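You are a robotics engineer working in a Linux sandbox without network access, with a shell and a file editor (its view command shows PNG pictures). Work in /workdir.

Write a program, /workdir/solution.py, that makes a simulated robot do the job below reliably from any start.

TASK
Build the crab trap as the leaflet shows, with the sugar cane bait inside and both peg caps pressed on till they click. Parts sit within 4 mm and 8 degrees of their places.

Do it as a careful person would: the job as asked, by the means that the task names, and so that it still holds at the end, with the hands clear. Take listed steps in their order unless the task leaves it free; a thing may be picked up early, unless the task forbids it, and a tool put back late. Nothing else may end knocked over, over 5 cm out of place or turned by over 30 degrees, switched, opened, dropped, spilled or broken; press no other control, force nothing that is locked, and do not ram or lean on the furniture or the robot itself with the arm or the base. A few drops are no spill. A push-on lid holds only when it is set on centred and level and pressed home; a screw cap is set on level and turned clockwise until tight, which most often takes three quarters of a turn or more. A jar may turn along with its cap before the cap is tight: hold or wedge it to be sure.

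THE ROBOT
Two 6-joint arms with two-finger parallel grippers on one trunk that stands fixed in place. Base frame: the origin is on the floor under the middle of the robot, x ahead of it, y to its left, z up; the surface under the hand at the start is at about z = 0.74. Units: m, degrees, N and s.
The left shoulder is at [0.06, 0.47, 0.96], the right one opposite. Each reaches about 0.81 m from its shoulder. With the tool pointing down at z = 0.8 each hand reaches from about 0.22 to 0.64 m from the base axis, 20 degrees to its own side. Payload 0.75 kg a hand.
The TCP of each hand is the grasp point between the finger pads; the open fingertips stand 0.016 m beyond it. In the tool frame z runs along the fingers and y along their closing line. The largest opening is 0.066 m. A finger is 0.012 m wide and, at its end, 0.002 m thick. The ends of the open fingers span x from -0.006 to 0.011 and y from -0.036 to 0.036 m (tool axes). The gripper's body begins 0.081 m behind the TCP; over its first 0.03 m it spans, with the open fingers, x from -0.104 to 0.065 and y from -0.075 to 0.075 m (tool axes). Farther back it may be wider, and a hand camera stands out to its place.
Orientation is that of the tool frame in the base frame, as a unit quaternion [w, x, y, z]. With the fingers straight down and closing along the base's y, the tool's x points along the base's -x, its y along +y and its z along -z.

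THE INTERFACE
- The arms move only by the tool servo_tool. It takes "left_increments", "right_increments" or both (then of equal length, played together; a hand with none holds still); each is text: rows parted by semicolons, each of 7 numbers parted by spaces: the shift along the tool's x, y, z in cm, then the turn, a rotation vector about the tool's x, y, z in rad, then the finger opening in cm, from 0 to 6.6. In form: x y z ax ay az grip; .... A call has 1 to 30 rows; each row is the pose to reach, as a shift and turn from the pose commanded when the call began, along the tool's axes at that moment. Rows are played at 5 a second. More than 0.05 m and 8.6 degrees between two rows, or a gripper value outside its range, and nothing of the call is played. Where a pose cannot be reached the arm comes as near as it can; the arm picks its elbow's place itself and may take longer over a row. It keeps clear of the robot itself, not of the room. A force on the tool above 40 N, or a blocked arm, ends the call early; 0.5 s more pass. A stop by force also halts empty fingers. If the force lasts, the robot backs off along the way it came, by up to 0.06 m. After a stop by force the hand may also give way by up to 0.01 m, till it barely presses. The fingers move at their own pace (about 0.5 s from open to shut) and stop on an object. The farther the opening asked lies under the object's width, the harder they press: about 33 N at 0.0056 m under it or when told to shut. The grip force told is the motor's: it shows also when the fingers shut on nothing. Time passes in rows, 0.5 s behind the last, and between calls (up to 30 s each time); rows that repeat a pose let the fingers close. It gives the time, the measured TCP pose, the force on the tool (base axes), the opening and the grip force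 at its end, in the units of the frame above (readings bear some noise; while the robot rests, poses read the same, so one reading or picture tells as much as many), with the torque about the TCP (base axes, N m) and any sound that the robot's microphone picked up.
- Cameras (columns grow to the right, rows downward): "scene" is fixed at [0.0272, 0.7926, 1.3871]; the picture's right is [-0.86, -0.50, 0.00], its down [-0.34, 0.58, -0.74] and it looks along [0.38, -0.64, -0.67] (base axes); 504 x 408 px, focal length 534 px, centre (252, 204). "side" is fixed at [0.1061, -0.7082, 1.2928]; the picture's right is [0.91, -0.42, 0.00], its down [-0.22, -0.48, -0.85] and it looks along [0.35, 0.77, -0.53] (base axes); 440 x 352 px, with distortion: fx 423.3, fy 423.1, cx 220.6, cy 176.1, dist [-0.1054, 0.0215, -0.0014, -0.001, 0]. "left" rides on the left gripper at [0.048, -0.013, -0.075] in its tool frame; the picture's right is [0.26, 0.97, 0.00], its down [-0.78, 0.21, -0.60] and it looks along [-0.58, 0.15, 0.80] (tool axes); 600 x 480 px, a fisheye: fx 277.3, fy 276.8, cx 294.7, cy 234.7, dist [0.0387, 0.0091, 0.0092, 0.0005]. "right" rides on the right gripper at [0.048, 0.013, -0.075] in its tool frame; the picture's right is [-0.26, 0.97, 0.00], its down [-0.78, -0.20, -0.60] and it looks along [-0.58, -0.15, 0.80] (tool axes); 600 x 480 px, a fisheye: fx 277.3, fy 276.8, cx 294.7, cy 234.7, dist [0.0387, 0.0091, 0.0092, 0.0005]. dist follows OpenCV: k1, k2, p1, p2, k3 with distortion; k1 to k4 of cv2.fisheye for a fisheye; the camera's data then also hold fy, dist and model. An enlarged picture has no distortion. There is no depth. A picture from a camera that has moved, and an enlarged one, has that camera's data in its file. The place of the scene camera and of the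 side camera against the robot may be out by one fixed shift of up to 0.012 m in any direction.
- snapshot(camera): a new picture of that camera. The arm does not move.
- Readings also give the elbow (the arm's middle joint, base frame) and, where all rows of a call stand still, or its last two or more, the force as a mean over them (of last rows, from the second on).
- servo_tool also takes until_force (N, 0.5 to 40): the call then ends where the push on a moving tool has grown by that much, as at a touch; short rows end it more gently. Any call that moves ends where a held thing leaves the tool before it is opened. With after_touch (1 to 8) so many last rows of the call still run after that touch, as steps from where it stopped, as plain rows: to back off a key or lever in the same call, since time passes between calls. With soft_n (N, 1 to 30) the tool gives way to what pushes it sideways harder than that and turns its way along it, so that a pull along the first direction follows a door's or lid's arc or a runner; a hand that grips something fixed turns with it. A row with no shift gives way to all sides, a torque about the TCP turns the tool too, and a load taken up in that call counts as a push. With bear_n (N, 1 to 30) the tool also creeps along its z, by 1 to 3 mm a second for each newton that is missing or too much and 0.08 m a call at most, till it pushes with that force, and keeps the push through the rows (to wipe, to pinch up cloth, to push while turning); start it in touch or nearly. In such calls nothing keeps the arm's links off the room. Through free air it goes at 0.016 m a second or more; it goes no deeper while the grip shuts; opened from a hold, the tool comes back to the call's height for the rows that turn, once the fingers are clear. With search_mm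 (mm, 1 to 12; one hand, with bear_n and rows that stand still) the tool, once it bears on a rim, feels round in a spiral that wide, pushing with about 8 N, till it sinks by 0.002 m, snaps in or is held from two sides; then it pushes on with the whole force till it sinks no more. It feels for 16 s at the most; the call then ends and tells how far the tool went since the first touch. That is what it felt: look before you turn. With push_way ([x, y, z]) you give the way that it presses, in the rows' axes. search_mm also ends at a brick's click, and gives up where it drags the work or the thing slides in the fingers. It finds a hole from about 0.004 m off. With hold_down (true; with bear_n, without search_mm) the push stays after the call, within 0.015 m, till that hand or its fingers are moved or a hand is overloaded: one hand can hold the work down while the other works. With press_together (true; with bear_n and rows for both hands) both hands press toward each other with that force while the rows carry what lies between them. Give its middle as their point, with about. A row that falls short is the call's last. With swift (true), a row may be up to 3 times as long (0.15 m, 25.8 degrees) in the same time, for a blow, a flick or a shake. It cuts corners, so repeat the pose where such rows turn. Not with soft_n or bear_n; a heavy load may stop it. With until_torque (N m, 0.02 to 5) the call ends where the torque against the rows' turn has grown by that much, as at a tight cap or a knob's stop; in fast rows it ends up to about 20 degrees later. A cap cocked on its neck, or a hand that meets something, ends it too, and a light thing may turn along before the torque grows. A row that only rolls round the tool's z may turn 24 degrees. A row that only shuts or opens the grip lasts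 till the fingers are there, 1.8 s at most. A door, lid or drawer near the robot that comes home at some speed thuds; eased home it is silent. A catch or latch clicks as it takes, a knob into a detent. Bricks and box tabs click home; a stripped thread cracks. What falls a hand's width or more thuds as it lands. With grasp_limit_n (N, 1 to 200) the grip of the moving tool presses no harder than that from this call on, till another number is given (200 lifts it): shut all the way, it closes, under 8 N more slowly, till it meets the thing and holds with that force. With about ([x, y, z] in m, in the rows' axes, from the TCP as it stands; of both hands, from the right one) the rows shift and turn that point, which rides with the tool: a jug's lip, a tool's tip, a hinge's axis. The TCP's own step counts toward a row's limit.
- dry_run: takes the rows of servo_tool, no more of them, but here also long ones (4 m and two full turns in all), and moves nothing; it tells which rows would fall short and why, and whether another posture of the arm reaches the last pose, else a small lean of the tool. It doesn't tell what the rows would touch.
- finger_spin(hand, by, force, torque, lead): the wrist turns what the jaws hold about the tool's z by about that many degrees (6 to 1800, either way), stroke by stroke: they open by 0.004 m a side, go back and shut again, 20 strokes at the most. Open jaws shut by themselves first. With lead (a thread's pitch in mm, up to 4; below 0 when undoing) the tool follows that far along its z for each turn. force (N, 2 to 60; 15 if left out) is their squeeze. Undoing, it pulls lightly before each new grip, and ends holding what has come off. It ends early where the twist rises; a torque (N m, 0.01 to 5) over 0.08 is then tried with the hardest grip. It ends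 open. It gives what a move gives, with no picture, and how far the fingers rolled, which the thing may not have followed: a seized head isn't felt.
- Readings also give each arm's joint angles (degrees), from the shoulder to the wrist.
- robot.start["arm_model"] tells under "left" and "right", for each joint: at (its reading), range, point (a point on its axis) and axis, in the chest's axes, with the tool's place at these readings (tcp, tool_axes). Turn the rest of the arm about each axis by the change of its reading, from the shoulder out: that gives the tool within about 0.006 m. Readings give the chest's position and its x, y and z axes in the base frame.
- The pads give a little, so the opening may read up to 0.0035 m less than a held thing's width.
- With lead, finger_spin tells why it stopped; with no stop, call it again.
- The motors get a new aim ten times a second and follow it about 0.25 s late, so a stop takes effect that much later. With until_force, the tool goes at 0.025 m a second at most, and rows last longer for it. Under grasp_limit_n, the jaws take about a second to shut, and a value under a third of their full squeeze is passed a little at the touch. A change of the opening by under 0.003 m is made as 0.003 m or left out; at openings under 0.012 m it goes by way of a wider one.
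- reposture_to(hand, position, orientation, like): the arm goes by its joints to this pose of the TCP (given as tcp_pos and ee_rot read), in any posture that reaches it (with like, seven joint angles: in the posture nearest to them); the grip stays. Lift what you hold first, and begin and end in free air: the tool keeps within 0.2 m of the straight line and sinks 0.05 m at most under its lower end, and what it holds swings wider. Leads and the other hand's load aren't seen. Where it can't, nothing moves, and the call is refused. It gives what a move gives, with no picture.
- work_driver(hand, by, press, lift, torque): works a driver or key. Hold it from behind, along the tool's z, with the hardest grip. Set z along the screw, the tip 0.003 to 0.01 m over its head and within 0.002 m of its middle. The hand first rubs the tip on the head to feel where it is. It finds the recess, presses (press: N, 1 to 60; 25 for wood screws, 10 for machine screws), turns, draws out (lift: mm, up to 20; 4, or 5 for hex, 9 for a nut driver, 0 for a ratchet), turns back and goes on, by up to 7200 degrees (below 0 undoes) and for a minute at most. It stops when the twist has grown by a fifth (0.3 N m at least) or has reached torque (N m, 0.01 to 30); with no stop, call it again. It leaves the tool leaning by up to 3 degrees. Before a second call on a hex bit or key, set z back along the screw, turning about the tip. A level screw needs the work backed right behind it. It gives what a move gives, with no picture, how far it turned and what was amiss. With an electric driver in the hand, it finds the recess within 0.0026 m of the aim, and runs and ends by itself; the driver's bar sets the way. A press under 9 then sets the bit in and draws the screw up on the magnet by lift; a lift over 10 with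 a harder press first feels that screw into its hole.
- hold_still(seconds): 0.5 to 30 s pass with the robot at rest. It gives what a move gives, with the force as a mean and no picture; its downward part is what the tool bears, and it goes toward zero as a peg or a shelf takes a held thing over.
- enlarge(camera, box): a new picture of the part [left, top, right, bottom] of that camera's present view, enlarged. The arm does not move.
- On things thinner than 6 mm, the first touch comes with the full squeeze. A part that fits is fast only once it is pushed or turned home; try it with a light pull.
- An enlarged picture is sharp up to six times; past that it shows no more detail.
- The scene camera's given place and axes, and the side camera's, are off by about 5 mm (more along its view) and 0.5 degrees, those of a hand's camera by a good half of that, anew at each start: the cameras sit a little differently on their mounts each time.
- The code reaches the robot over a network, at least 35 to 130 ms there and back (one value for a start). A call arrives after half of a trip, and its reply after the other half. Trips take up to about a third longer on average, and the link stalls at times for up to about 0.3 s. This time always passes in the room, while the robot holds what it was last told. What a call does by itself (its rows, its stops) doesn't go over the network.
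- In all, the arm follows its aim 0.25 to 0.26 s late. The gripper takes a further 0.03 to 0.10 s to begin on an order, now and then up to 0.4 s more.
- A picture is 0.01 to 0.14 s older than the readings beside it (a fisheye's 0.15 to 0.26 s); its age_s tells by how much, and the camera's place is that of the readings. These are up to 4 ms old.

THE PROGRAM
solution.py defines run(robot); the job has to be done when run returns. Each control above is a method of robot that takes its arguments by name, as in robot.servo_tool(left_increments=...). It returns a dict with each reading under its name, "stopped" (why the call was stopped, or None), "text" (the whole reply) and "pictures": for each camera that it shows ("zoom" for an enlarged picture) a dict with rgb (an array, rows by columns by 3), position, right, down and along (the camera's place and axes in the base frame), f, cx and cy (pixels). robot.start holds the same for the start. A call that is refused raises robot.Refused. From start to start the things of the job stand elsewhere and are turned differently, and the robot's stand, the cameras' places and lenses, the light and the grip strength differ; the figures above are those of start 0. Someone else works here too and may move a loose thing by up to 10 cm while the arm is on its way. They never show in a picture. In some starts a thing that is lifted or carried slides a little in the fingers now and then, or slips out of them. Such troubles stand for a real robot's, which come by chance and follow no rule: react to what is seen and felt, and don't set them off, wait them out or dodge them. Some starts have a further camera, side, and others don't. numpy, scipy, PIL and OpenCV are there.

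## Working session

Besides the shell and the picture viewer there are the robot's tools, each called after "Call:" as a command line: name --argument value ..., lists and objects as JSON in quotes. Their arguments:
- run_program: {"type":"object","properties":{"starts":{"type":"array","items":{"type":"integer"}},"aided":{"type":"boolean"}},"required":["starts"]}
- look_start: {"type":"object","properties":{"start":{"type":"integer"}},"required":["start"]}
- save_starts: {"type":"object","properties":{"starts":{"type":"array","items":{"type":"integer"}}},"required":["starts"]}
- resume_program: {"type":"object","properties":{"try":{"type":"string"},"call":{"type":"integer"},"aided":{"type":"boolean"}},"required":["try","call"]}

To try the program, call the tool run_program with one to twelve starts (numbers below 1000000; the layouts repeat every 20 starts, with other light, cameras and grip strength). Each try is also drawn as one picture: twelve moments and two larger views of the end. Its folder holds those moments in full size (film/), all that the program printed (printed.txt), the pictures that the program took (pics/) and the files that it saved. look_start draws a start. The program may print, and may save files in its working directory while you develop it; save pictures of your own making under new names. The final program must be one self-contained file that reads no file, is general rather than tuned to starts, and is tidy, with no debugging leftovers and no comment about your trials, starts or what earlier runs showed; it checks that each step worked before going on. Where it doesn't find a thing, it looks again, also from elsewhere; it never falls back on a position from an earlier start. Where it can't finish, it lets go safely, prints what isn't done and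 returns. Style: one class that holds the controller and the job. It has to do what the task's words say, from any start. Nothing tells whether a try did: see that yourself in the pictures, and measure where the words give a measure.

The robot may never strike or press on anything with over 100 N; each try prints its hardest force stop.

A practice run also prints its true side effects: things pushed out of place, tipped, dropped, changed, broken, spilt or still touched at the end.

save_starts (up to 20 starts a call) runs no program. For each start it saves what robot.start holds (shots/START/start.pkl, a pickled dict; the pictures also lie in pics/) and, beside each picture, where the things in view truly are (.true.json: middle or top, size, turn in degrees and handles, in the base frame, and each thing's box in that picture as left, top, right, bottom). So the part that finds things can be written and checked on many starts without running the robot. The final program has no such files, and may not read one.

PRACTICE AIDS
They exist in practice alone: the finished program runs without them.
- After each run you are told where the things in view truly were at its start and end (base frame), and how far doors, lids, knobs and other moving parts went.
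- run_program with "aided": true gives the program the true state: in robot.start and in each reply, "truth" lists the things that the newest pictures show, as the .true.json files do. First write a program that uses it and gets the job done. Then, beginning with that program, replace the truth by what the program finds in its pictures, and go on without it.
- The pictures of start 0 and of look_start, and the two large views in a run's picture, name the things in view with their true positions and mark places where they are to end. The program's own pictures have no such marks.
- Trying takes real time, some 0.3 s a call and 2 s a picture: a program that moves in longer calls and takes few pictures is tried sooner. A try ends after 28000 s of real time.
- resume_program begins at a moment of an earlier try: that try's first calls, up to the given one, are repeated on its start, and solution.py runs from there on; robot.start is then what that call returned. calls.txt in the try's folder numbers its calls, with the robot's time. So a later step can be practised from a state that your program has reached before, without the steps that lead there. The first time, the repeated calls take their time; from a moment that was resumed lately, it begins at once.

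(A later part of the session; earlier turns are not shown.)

View /workdir/pics/m.png

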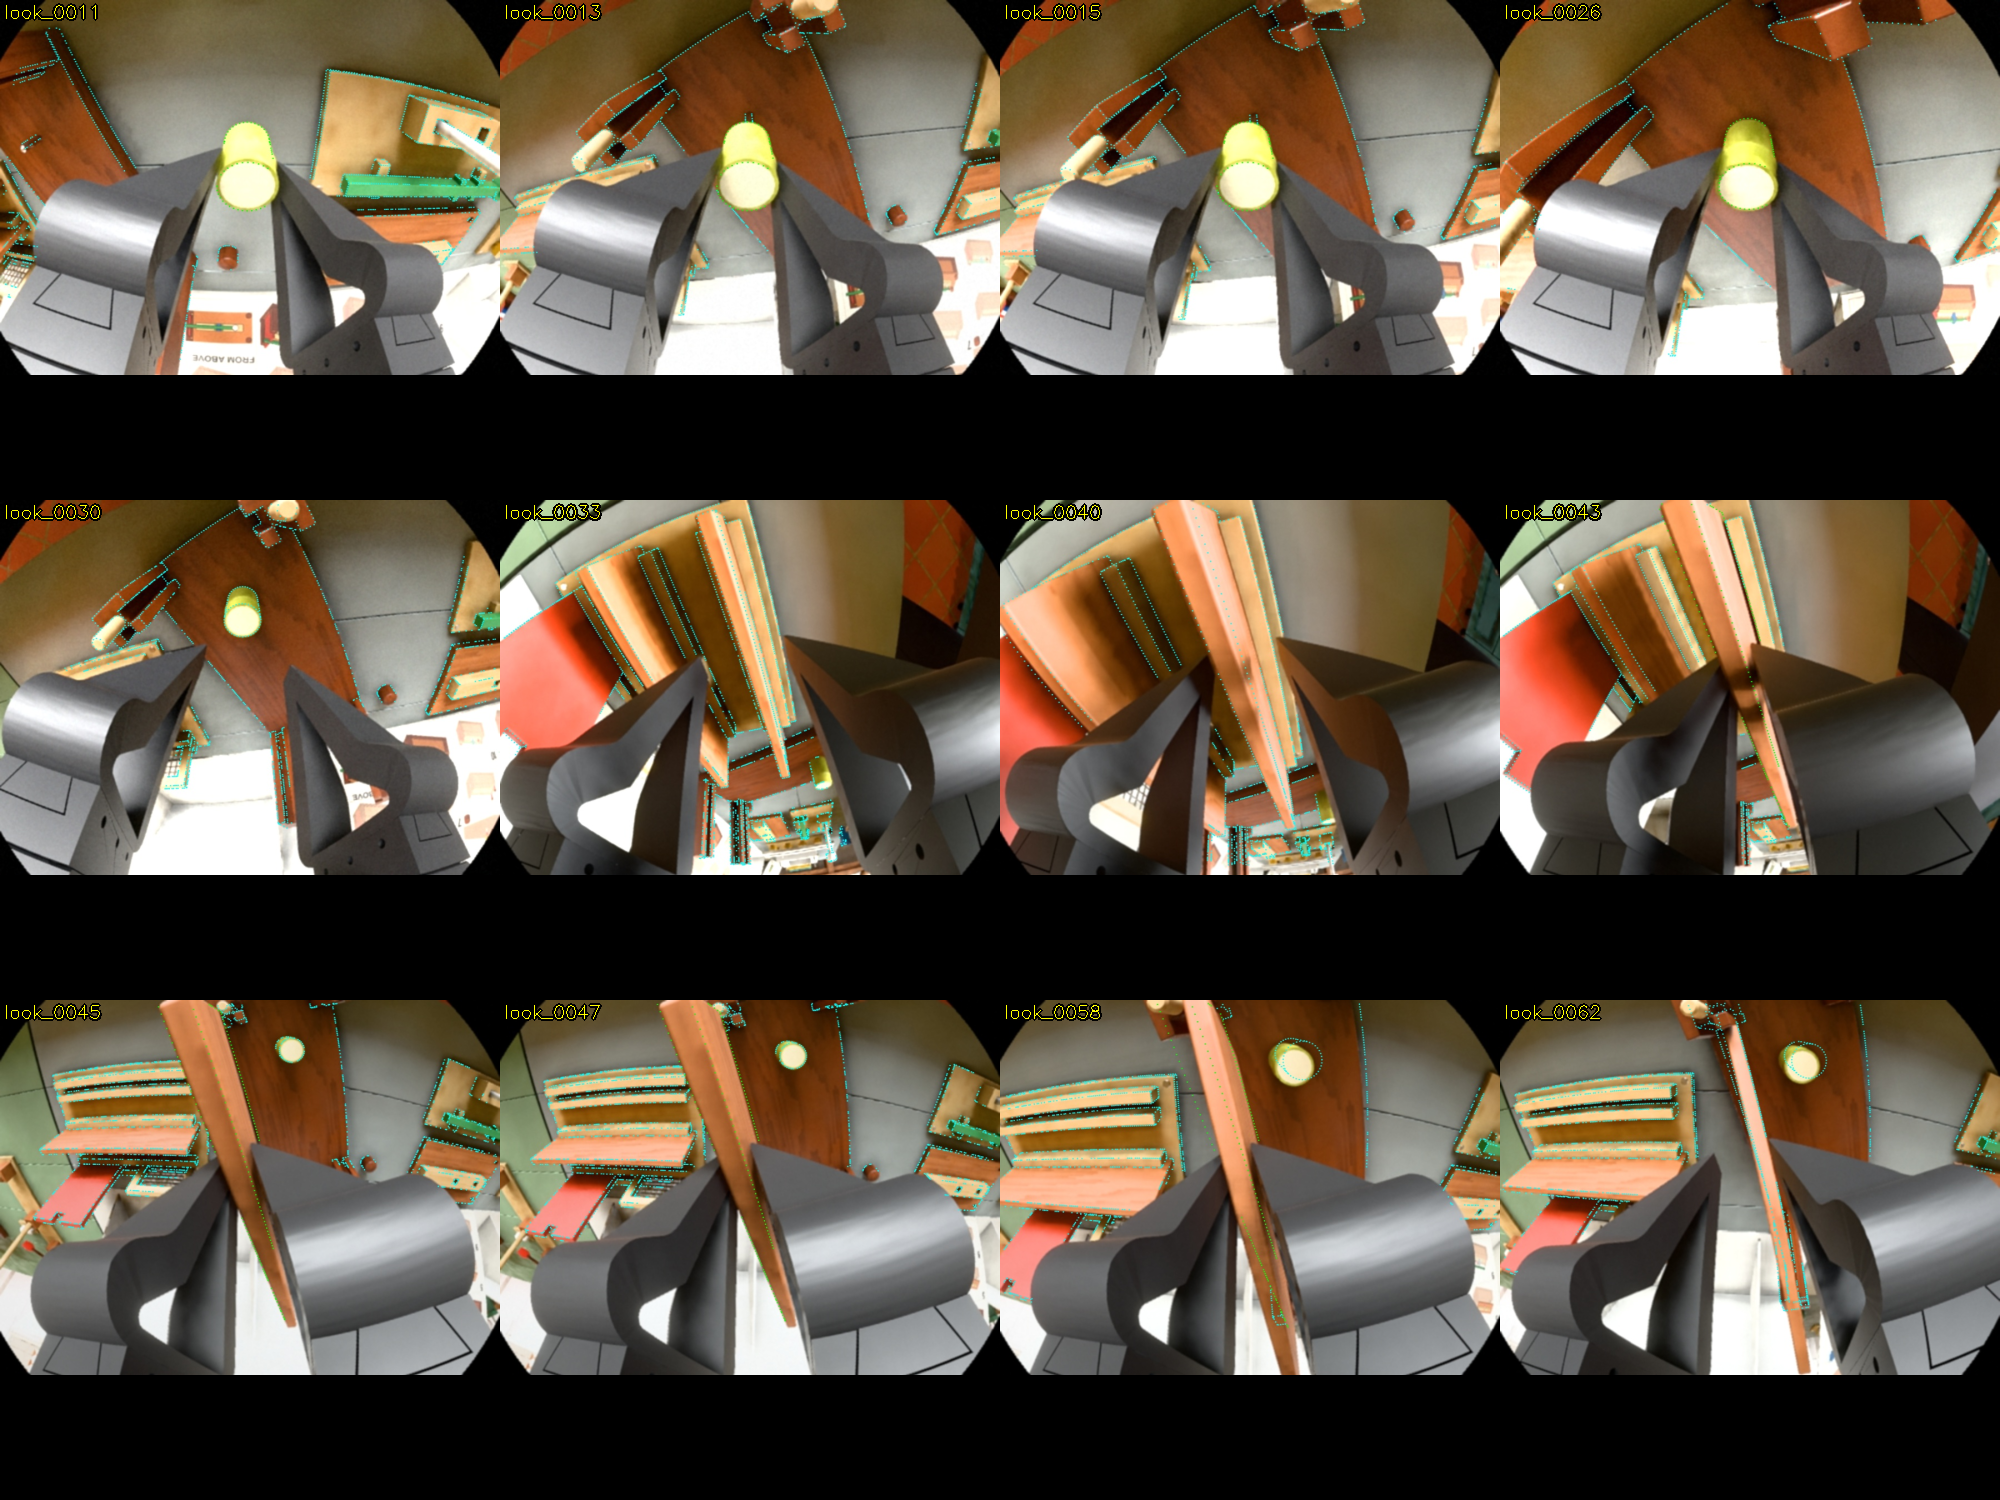

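```bash
cd /workdir && ls -la . src dev && cat src/a_head.py
```

```text
.:
total 92
drwxr-xr-x  9 agent agent  4096 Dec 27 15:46 .
drwxr-xr-x 22 root  root   4096 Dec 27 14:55 ..
drwxr-xr-x  2 agent agent  4096 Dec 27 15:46 __pycache__
drwxr-xr-x  2 agent agent  4096 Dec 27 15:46 dev
drwxr-xr-x  2 agent agent  4096 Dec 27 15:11 pics
drwxr-xr-x 18 agent agent  4096 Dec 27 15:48 runs
drwxr-xr-x 22 agent agent  4096 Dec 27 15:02 shots
-rw-r--r--  1 agent agent 56012 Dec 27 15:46 solution.py
drwxr-xr-x  2 agent agent  4096 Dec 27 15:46 src
drwxr-xr-x  3 agent agent  4096 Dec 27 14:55 start0

dev:
total 54664
drwxr-xr-x 2 agent agent     4096 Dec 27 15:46 .
drwxr-xr-x 9 agent agent     4096 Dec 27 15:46 ..
-rw-r--r-- 1 agent agent     1423 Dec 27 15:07 basic.py
-rw-r--r-- 1 agent agent     2655 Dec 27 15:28 basic2.py
-rw-r--r-- 1 agent agent     4068 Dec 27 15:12 cad.py
-rw-r--r-- 1 agent agent      331 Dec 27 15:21 data6.py
-rw-r--r-- 1 agent agent     3914 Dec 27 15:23 finger.pkl
-rw-r--r-- 1 agent agent     1971 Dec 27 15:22 finger0.py
-rw-r--r-- 1 agent agent     3840 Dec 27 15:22 finger1.py
-rw-r--r-- 1 agent agent   533669 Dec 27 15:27 fit6.pkl
-rw-r--r-- 1 agent agent     1028 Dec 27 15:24 fit6.py
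-rw-r--r-- 1 agent agent     1198 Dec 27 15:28 fric.py
-rw-r--r-- 1 agent agent     5456 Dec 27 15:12 geo.py
-rw-r--r-- 1 agent agent     3916 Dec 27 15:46 harness.py
-rw-r--r-- 1 agent agent     1519 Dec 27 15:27 kin.py
-rw-r--r-- 1 agent agent     1033 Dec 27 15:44 load.py
-rw-r--r-- 1 agent agent     1951 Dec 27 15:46 m1.py
-rwxr-xr-x 1 agent agent      188 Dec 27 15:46 mk.sh
-rw-r--r-- 1 agent agent      894 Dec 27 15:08 mont.py
-rw-r--r-- 1 agent agent     4192 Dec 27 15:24 parts.py
-rw-r--r-- 1 agent agent     4249 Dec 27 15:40 reach.py
-rw-r--r-- 1 agent agent      555 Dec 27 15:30 showlog.py
-rw-r--r-- 1 agent agent     1215 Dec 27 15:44 t_track.py
-rw-r--r-- 1 agent agent 55323023 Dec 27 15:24 tmp.pkl
-rw-r--r-- 1 agent agent      956 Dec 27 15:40 truth.py
-rw-r--r-- 1 agent agent     7672 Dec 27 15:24 world.py

src:
total 68
drwxr-xr-x 2 agent agent  4096 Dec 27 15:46 .
drwxr-xr-x 9 agent agent  4096 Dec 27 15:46 ..
-rw-r--r-- 1 agent agent 10614 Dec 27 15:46 a_head.py
-rw-r--r-- 1 agent agent 10427 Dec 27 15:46 b_geom.py
-rw-r--r-- 1 agent agent 15154 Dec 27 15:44 c_vision.py
-rw-r--r-- 1 agent agent  7836 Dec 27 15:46 e_motion.py
-rw-r--r-- 1 agent agent  6114 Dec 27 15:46 f_plan.py
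-rw-r--r-- 1 agent agent    52 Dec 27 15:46 y_run.py
"""Builds the crab trap with two arms, guided by the hand cameras.

Lengths are in mm and angles in degrees unless said otherwise. Poses are 4x4
matrices. Every thing has a measured shape whose edges are fitted to the
pictures; one Kalman filter holds the things' poses together with the errors of
the arms' joints and camera mounts.
"""
import itertools
from types import SimpleNamespace

import cv2
import numpy as np
from scipy.spatial.transform import Rotation

HANDS = ("left", "right")
TABLE = 740.0
DOWN = np.diag([-1.0, 1.0, -1.0, 1.0])


def shift(x=0.0, y=0.0, z=0.0):
    """Pure translation."""
    pose = np.eye(4)
    pose[:3, 3] = x, y, z
    return pose


def turn(axis, angle):
    """Rotation about the x, y or z axis; an array of angles gives an array of poses."""
    angle = np.radians(angle)
    i, j = {"x": (1, 2), "y": (2, 0), "z": (0, 1)}[axis]
    pose = np.tile(np.eye(4), np.shape(angle) + (1, 1))
    pose[..., i, i] = pose[..., j, j] = np.cos(angle)
    pose[..., j, i] = np.sin(angle)
    pose[..., i, j] = -np.sin(angle)
    return pose


def inverse(pose):
    return np.linalg.inv(pose)


def apply(pose, points):
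    """Points carried by a pose, or by each of an array of poses."""
    points = np.asarray(points, float)
    if points.ndim == 1:
        return pose[..., :3, :3] @ points + pose[..., :3, 3]
    return points @ np.swapaxes(pose[..., :3, :3], -1, -2) + pose[..., None, :3, 3]


def twisted(pose, twist):
    """The pose shifted by twist[:3] and turned about its origin by twist[3:] (rad)."""
    result = pose.copy()
    result[:3, :3] = Rotation.from_rotvec(twist[3:]).as_matrix() @ pose[:3, :3]
    result[:3, 3] += twist[:3]
    return result


def difference(goal, pose):
    """The twist that takes pose to goal."""
    rotation = Rotation.from_matrix(goal[:3, :3] @ pose[:3, :3].T)
    return np.r_[goal[:3, 3] - pose[:3, 3], rotation.as_rotvec()]


def heading(pose):
    return np.degrees(np.arctan2(pose[1, 0], pose[0, 0]))


def length(vectors):
    return np.linalg.norm(vectors, axis=-1)


def unit(vectors):
    return vectors / (length(vectors)[..., None] + 1e-12)


def both_sides(boxes):
    """The boxes and their mirror images in y."""
    return [box for x0, x1, y0, y1, z0, z1 in boxes
            for box in ((x0, x1, y0, y1, z0, z1), (x0, x1, -y1, -y0, z0, z1))]


def holed_bar(x0, x1, half_width, z0, z1, holes):
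    """Boxes of a bar along x with square holes, each given as (x, half its width)."""
    boxes = []
    for x, half in holes:
        boxes.append((x0, x - half, -half_width, half_width, z0, z1))
        boxes += both_sides([(x - half, x + half, half, half_width, z0, z1)])
        x0 = x + half
    return boxes + [(x0, x1, -half_width, half_width, z0, z1)]


def grooved_posts(end, top):
    """Boxes of the frame's two posts at its +x or -x end."""
    plan = ((107.7, 124.4, 42.6, 59.2), (100.5, 107.7, 51.9, 59.2),
            (117.1, 124.4, 35.4, 42.6), (100.5, 107.7, 35.4, 42.6))
    return both_sides([(*sorted((end * x0, end * x1)), y0, y1, 15, top)
                       for x0, x1, y0, y1 in plan])


# Shapes stand on z = 0. Boxes are (x0, x1, y0, y1, z0, z1), turned pieces are
# (x, y, profile of (radius, z)) and rings, the sharp round edges, (x, y, radius, z).
PEGS = ((-112.4, 47.2), (-112.4, -47.2))
SHAPES = {
    "frame": dict(
        paint="dark wood",
        boxes=[(-125, 125, -60, 60, 0, 15)] + grooved_posts(1, 132) + grooved_posts(-1, 91.2),
        turned=[(x, y, ((4, 91.2), (4, 112.8))) for x, y in PEGS]
        + [(-64, 0, ((2.3, 15), (2.3, 35)))],
        rings=[(x, y, r, z) for x, y in PEGS for r, z in ((4, 91.2), (3.2, 114))]),
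    "bait": dict(
        paint="cane", turned=[(0, 0, ((12, 0), (12, 40)))],
        rings=[(0, 0, 12, 0), (0, 0, 12, 40)]),
    "board": dict(paint="wood", boxes=[(-106.5, 106.5, -4, 4, 0, 75)]),
    "grille": dict(
        paint="pale wood",
        boxes=[(-30.7, 30.7, -4, 4, 0, 12.5), (-30.7, 30.7, -4, 4, 62.5, 75),
               (-41.5, -30.7, -4, 4, 0, 75), (30.7, 41.5, -4, 4, 0, 75)]),
    "roof": dict(
        paint="wood",
        boxes=[(-111.5, 111.5, -60, 60, 0, 9.6)]
        + holed_bar(-76.5, 98.6, 14, 9.6, 26, ((-48.5, 6.4), (13.5, 5.9))),
        rings=[(-99, y, 4.7, 9.6) for _, y in PEGS]),
    "cap": dict(
        paint="dark wood", turned=[(0, 0, ((10.4, 0), (10.4, 16.5), (7.5, 18.8), (0.5, 20)))],
        rings=[(0, 0, 10.4, 0)]),
    "door": dict(
        paint="red",
        boxes=[(-41.5, 41.5, -4, 4, 0, 126), (-41.5, -7.3, -4, 4, 126, 140),
               (7.3, 41.5, -4, 4, 126, 140)]),
    "rest": dict(
        paint="blue",
        boxes=[(-5.4, 5.4, -5.4, 5.4, 0, 20), (-8.8, 8.8, -14, 14, 20, 45.3)]
        + both_sides([(-8.8, 8.8, 7.1, 14, 45.3, 63)])),
    "lever": dict(
        paint="green",
        boxes=[(-84, 104.5, -6, 6, 0, 12), (-47.3, -41.9, -11, 11, 0, 12),
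               (-20.1, -14.7, -11, 11, 0, 12)],
        turned=[(-93, 0, ((11.4, 0), (11.4, 12)))],
        rings=[(-93, 0, 11.4, 0), (-93, 0, 11.4, 12), (-93, 0, 6.2, 12)]),
    "stick": dict(
        paint="white",
        turned=[(0, 0, ((4.6, 0), (4.6, 100))), (0, 0, ((11.1, 100), (11.1, 115.5), (8, 119)))],
        rings=[(0, 0, 4.6, 0), (0, 0, 11.1, 100), (0, 0, 8, 119)]),
    "tray": dict(
        paint="pale wood",
        boxes=[(-168, 82, -22, 78, 0, 8), (22, 32, 41, 73, 8, 18), (-108, -98, 41, 73, 8, 18)]
        + holed_bar(-68, 17, 14, 8, 32, ((-51.4, 6.2), (0, 5.3)))),
    "rack": dict(
        paint="pale wood",
        boxes=[(-115, 115, -85, 85, 0, 8), (-100, 100, 4.6, 14.7, 8, 25.5),
               (-100, 100, -14.7, -4.6, 8, 25.5)]
        + both_sides([(-100, 100, 47.3, 57.4, 8, 25.5), (-100, 100, 66.6, 76.7, 8, 25.5)])),
}
ROUND = ("bait", "cap", "stick")
PLATES = ("board", "grille", "door")

# The leaflet's steps: the part, its possible seats in the frame, and the height
# above the seat at which it first meets what takes it.
STEPS = (
    ("bait", [shift(-64, 0, 15)], 26),
    ("board", [shift(0, y, 15) for _, y in PEGS], 117),
    ("board", [shift(0, y, 15) for _, y in PEGS], 117),
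    ("grille", [shift(-112.4, 0, 15) @ turn("z", 90)], 76),
    ("roof", [shift(-13.4, 0, 91.2)], 23),
    ("cap", [shift(x, y, 100.8) for x, y in PEGS], 13),
    ("cap", [shift(x, y, 100.8) for x, y in PEGS], 13),
    ("door", [shift(112.4, 0, 15) @ turn("z", 90)], 117),
    ("rest", [shift(0, 0, 97.2)], 20),
    ("lever", [shift(31, 0, 142.5)], 18),
    ("stick", [shift(-62, 0, 55)], 100),
)

# How a part is gripped: its width between the pads and the places (x, y, z) of the grip.
GRIPS = {
    "frame": (24, [(x, y, z) for x, z in ((112.4, 116), (-112.4, 75)) for _, y in PEGS]),
    "bait": (24, [(0, 0, 30)]),
    "board": (8, [(x, 0, 58) for x in (-70, -50, -25, 0, 25, 50, 70)]),
    "grille": (8, [(x, 0, 65) for x in (-30, -15, 0, 15, 30)]),
    "roof": (28, [(0, 0, 20.5)]),
    "cap": (21, [(0, 0, 12.5)]),
    "door": (8, [(x, 0, z) for x in (-25, 0, 25) for z in (100, 114)]),
    "rest": (28, [(0, 0, 46)]),
    "lever": (12, [(8, 0, 11), (25, 0, 11)]),
    "stick": (22, [(0, 0, 108)]),
}
PAD = np.array([3.0, 0.0, 8.0])

# The hand as balls (x, y, z, radius) in tool axes; a finger's y counts from its pad.
FINGER_BALLS = np.array([
    (0.5, 2, 13, 3), (6, 2, 13, 3), (-2, 5, 2, 5), (7, 5, 2, 5), (-4, 9, -12, 8), (7, 9, -12, 8),
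    (-9, 13, -30, 10), (9, 13, -30, 10), (-17, 16, -50, 11), (0, 16, -50, 11), (17, 16, -50, 11),
    (-12, 16, -68, 10), (10, 16, -68, 10)])
BODY_BALLS = np.array(
    [(x, y, -88, 16) for x in (-18, 10) for y in (-62, -31, 0, 31, 62)]
    + [(x, y, z, r) for x, z, r in ((55, -84, 13), (-94, -116, 20), (-72, -124, 20))
       for y in (-11, 11)]
    + [(35, 0, -90, 12), (-8, 0, -125, 36), (-5, 0, -165, 34), (0, 0, -200, 36)])

# What to keep off, in the tray's axes: the leaflets on their stands at the back of the bench,
# each a slab from (y, z) to (y, z) between two x, and the neighbours' work at both ends.
STANDS = (((243, 0), (435, 265), -190, 230), ((245, 265), (437, 0), 234, 660),
          ((260, 0), (295, 195), 277, 610), ((245, 265), (437, 0), -620, -194),
          ((260, 0), (295, 195), -570, -230))
NEIGHBOURS = ((-700, -240, -60, 200, 0, 36), (-700, -310, -100, 250, 0, 70),
              (760, 1200, -100, 400, 0, 250), (234, 660, 243, 440, 0, 4))
BENCH_FRONT, BENCH_BACK = -105, 243
ROBOT_AND_TABLE = ((-300, 172, -900, 900, 0, 833), (172, 2000, -2000, 2000, 0, TABLE))

JOINT_RANGE = np.array([(-175, 175), (-104, 70), (2, 178), (-175, 175), (-105, 126), (-175, 175)])
SHOULDERS = {"left": np.array([60.0, 470.0, 960.0]), "right": np.array([60.0, -470.0, 960.0])}
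UPPER_ARM, FOREARM, WRIST_TO_TCP = (60.0, 0.0, 300.0), 300.0, 199.7


def joint_frames(hand, q):
    """Frames of the six joints and of the tool for joint angles q[..., 6]."""
    q = np.moveaxis(np.asarray(q, float), -1, 0)
    links = (shift(*SHOULDERS[hand]), shift(), shift(*UPPER_ARM), shift(z=FOREARM), shift(), shift())
    frames = [np.eye(4)]
    for link, axis, angle in zip(links, "zyyzyz", q):
        frames.append(frames[-1] @ link @ turn(axis, angle))
    return frames[1:] + [frames[-1] @ shift(z=WRIST_TO_TCP)]


def tool_pose(hand, q):
    return joint_frames(hand, q)[-1]


def joint_angles(hand, pose):
    """Elbow-up joint angles for tool poses, NaN where there are none."""
    x, y, z = np.moveaxis(apply(pose, (0, 0, -WRIST_TO_TCP)) - SHOULDERS[hand], -1, 0)
    upper, crank = np.hypot(UPPER_ARM[0], UPPER_ARM[2]), np.arctan2(UPPER_ARM[0], UPPER_ARM[2])
    cosine = (x * x + y * y + z * z - upper ** 2 - FOREARM ** 2) / (2 * upper * FOREARM)
    bend = np.arccos(np.where(abs(cosine) < 1, cosine, np.nan))
    lean = np.arctan2(np.hypot(x, y), z) - np.arctan2(FOREARM * np.sin(bend),
                                                      upper + FOREARM * np.cos(bend))
    waist, shoulder, elbow = np.degrees([np.arctan2(y, x), lean - crank, bend + crank])
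    wrist = np.swapaxes(turn("z", waist) @ turn("y", shoulder + elbow), -1, -2) @ pose
    roll, pitch, spin = np.degrees([np.arctan2(wrist[..., 1, 2], wrist[..., 0, 2]),
                                    np.arccos(np.clip(wrist[..., 2, 2], -1, 1)),
                                    np.arctan2(wrist[..., 2, 1], -wrist[..., 2, 0])])
    return np.stack([waist, shoulder, elbow, roll, pitch, spin], -1)


def reachable(q):
    """Whether joint angles keep clear of the limits, a straight elbow and a straight wrist."""
    inside = ((q > JOINT_RANGE[:, 0] + 8) & (q < JOINT_RANGE[:, 1] - 8)).all(-1)
    return inside & (q[..., 2] > 27) & (q[..., 4] > 15) & (abs(q[..., 3]) < 80)
```

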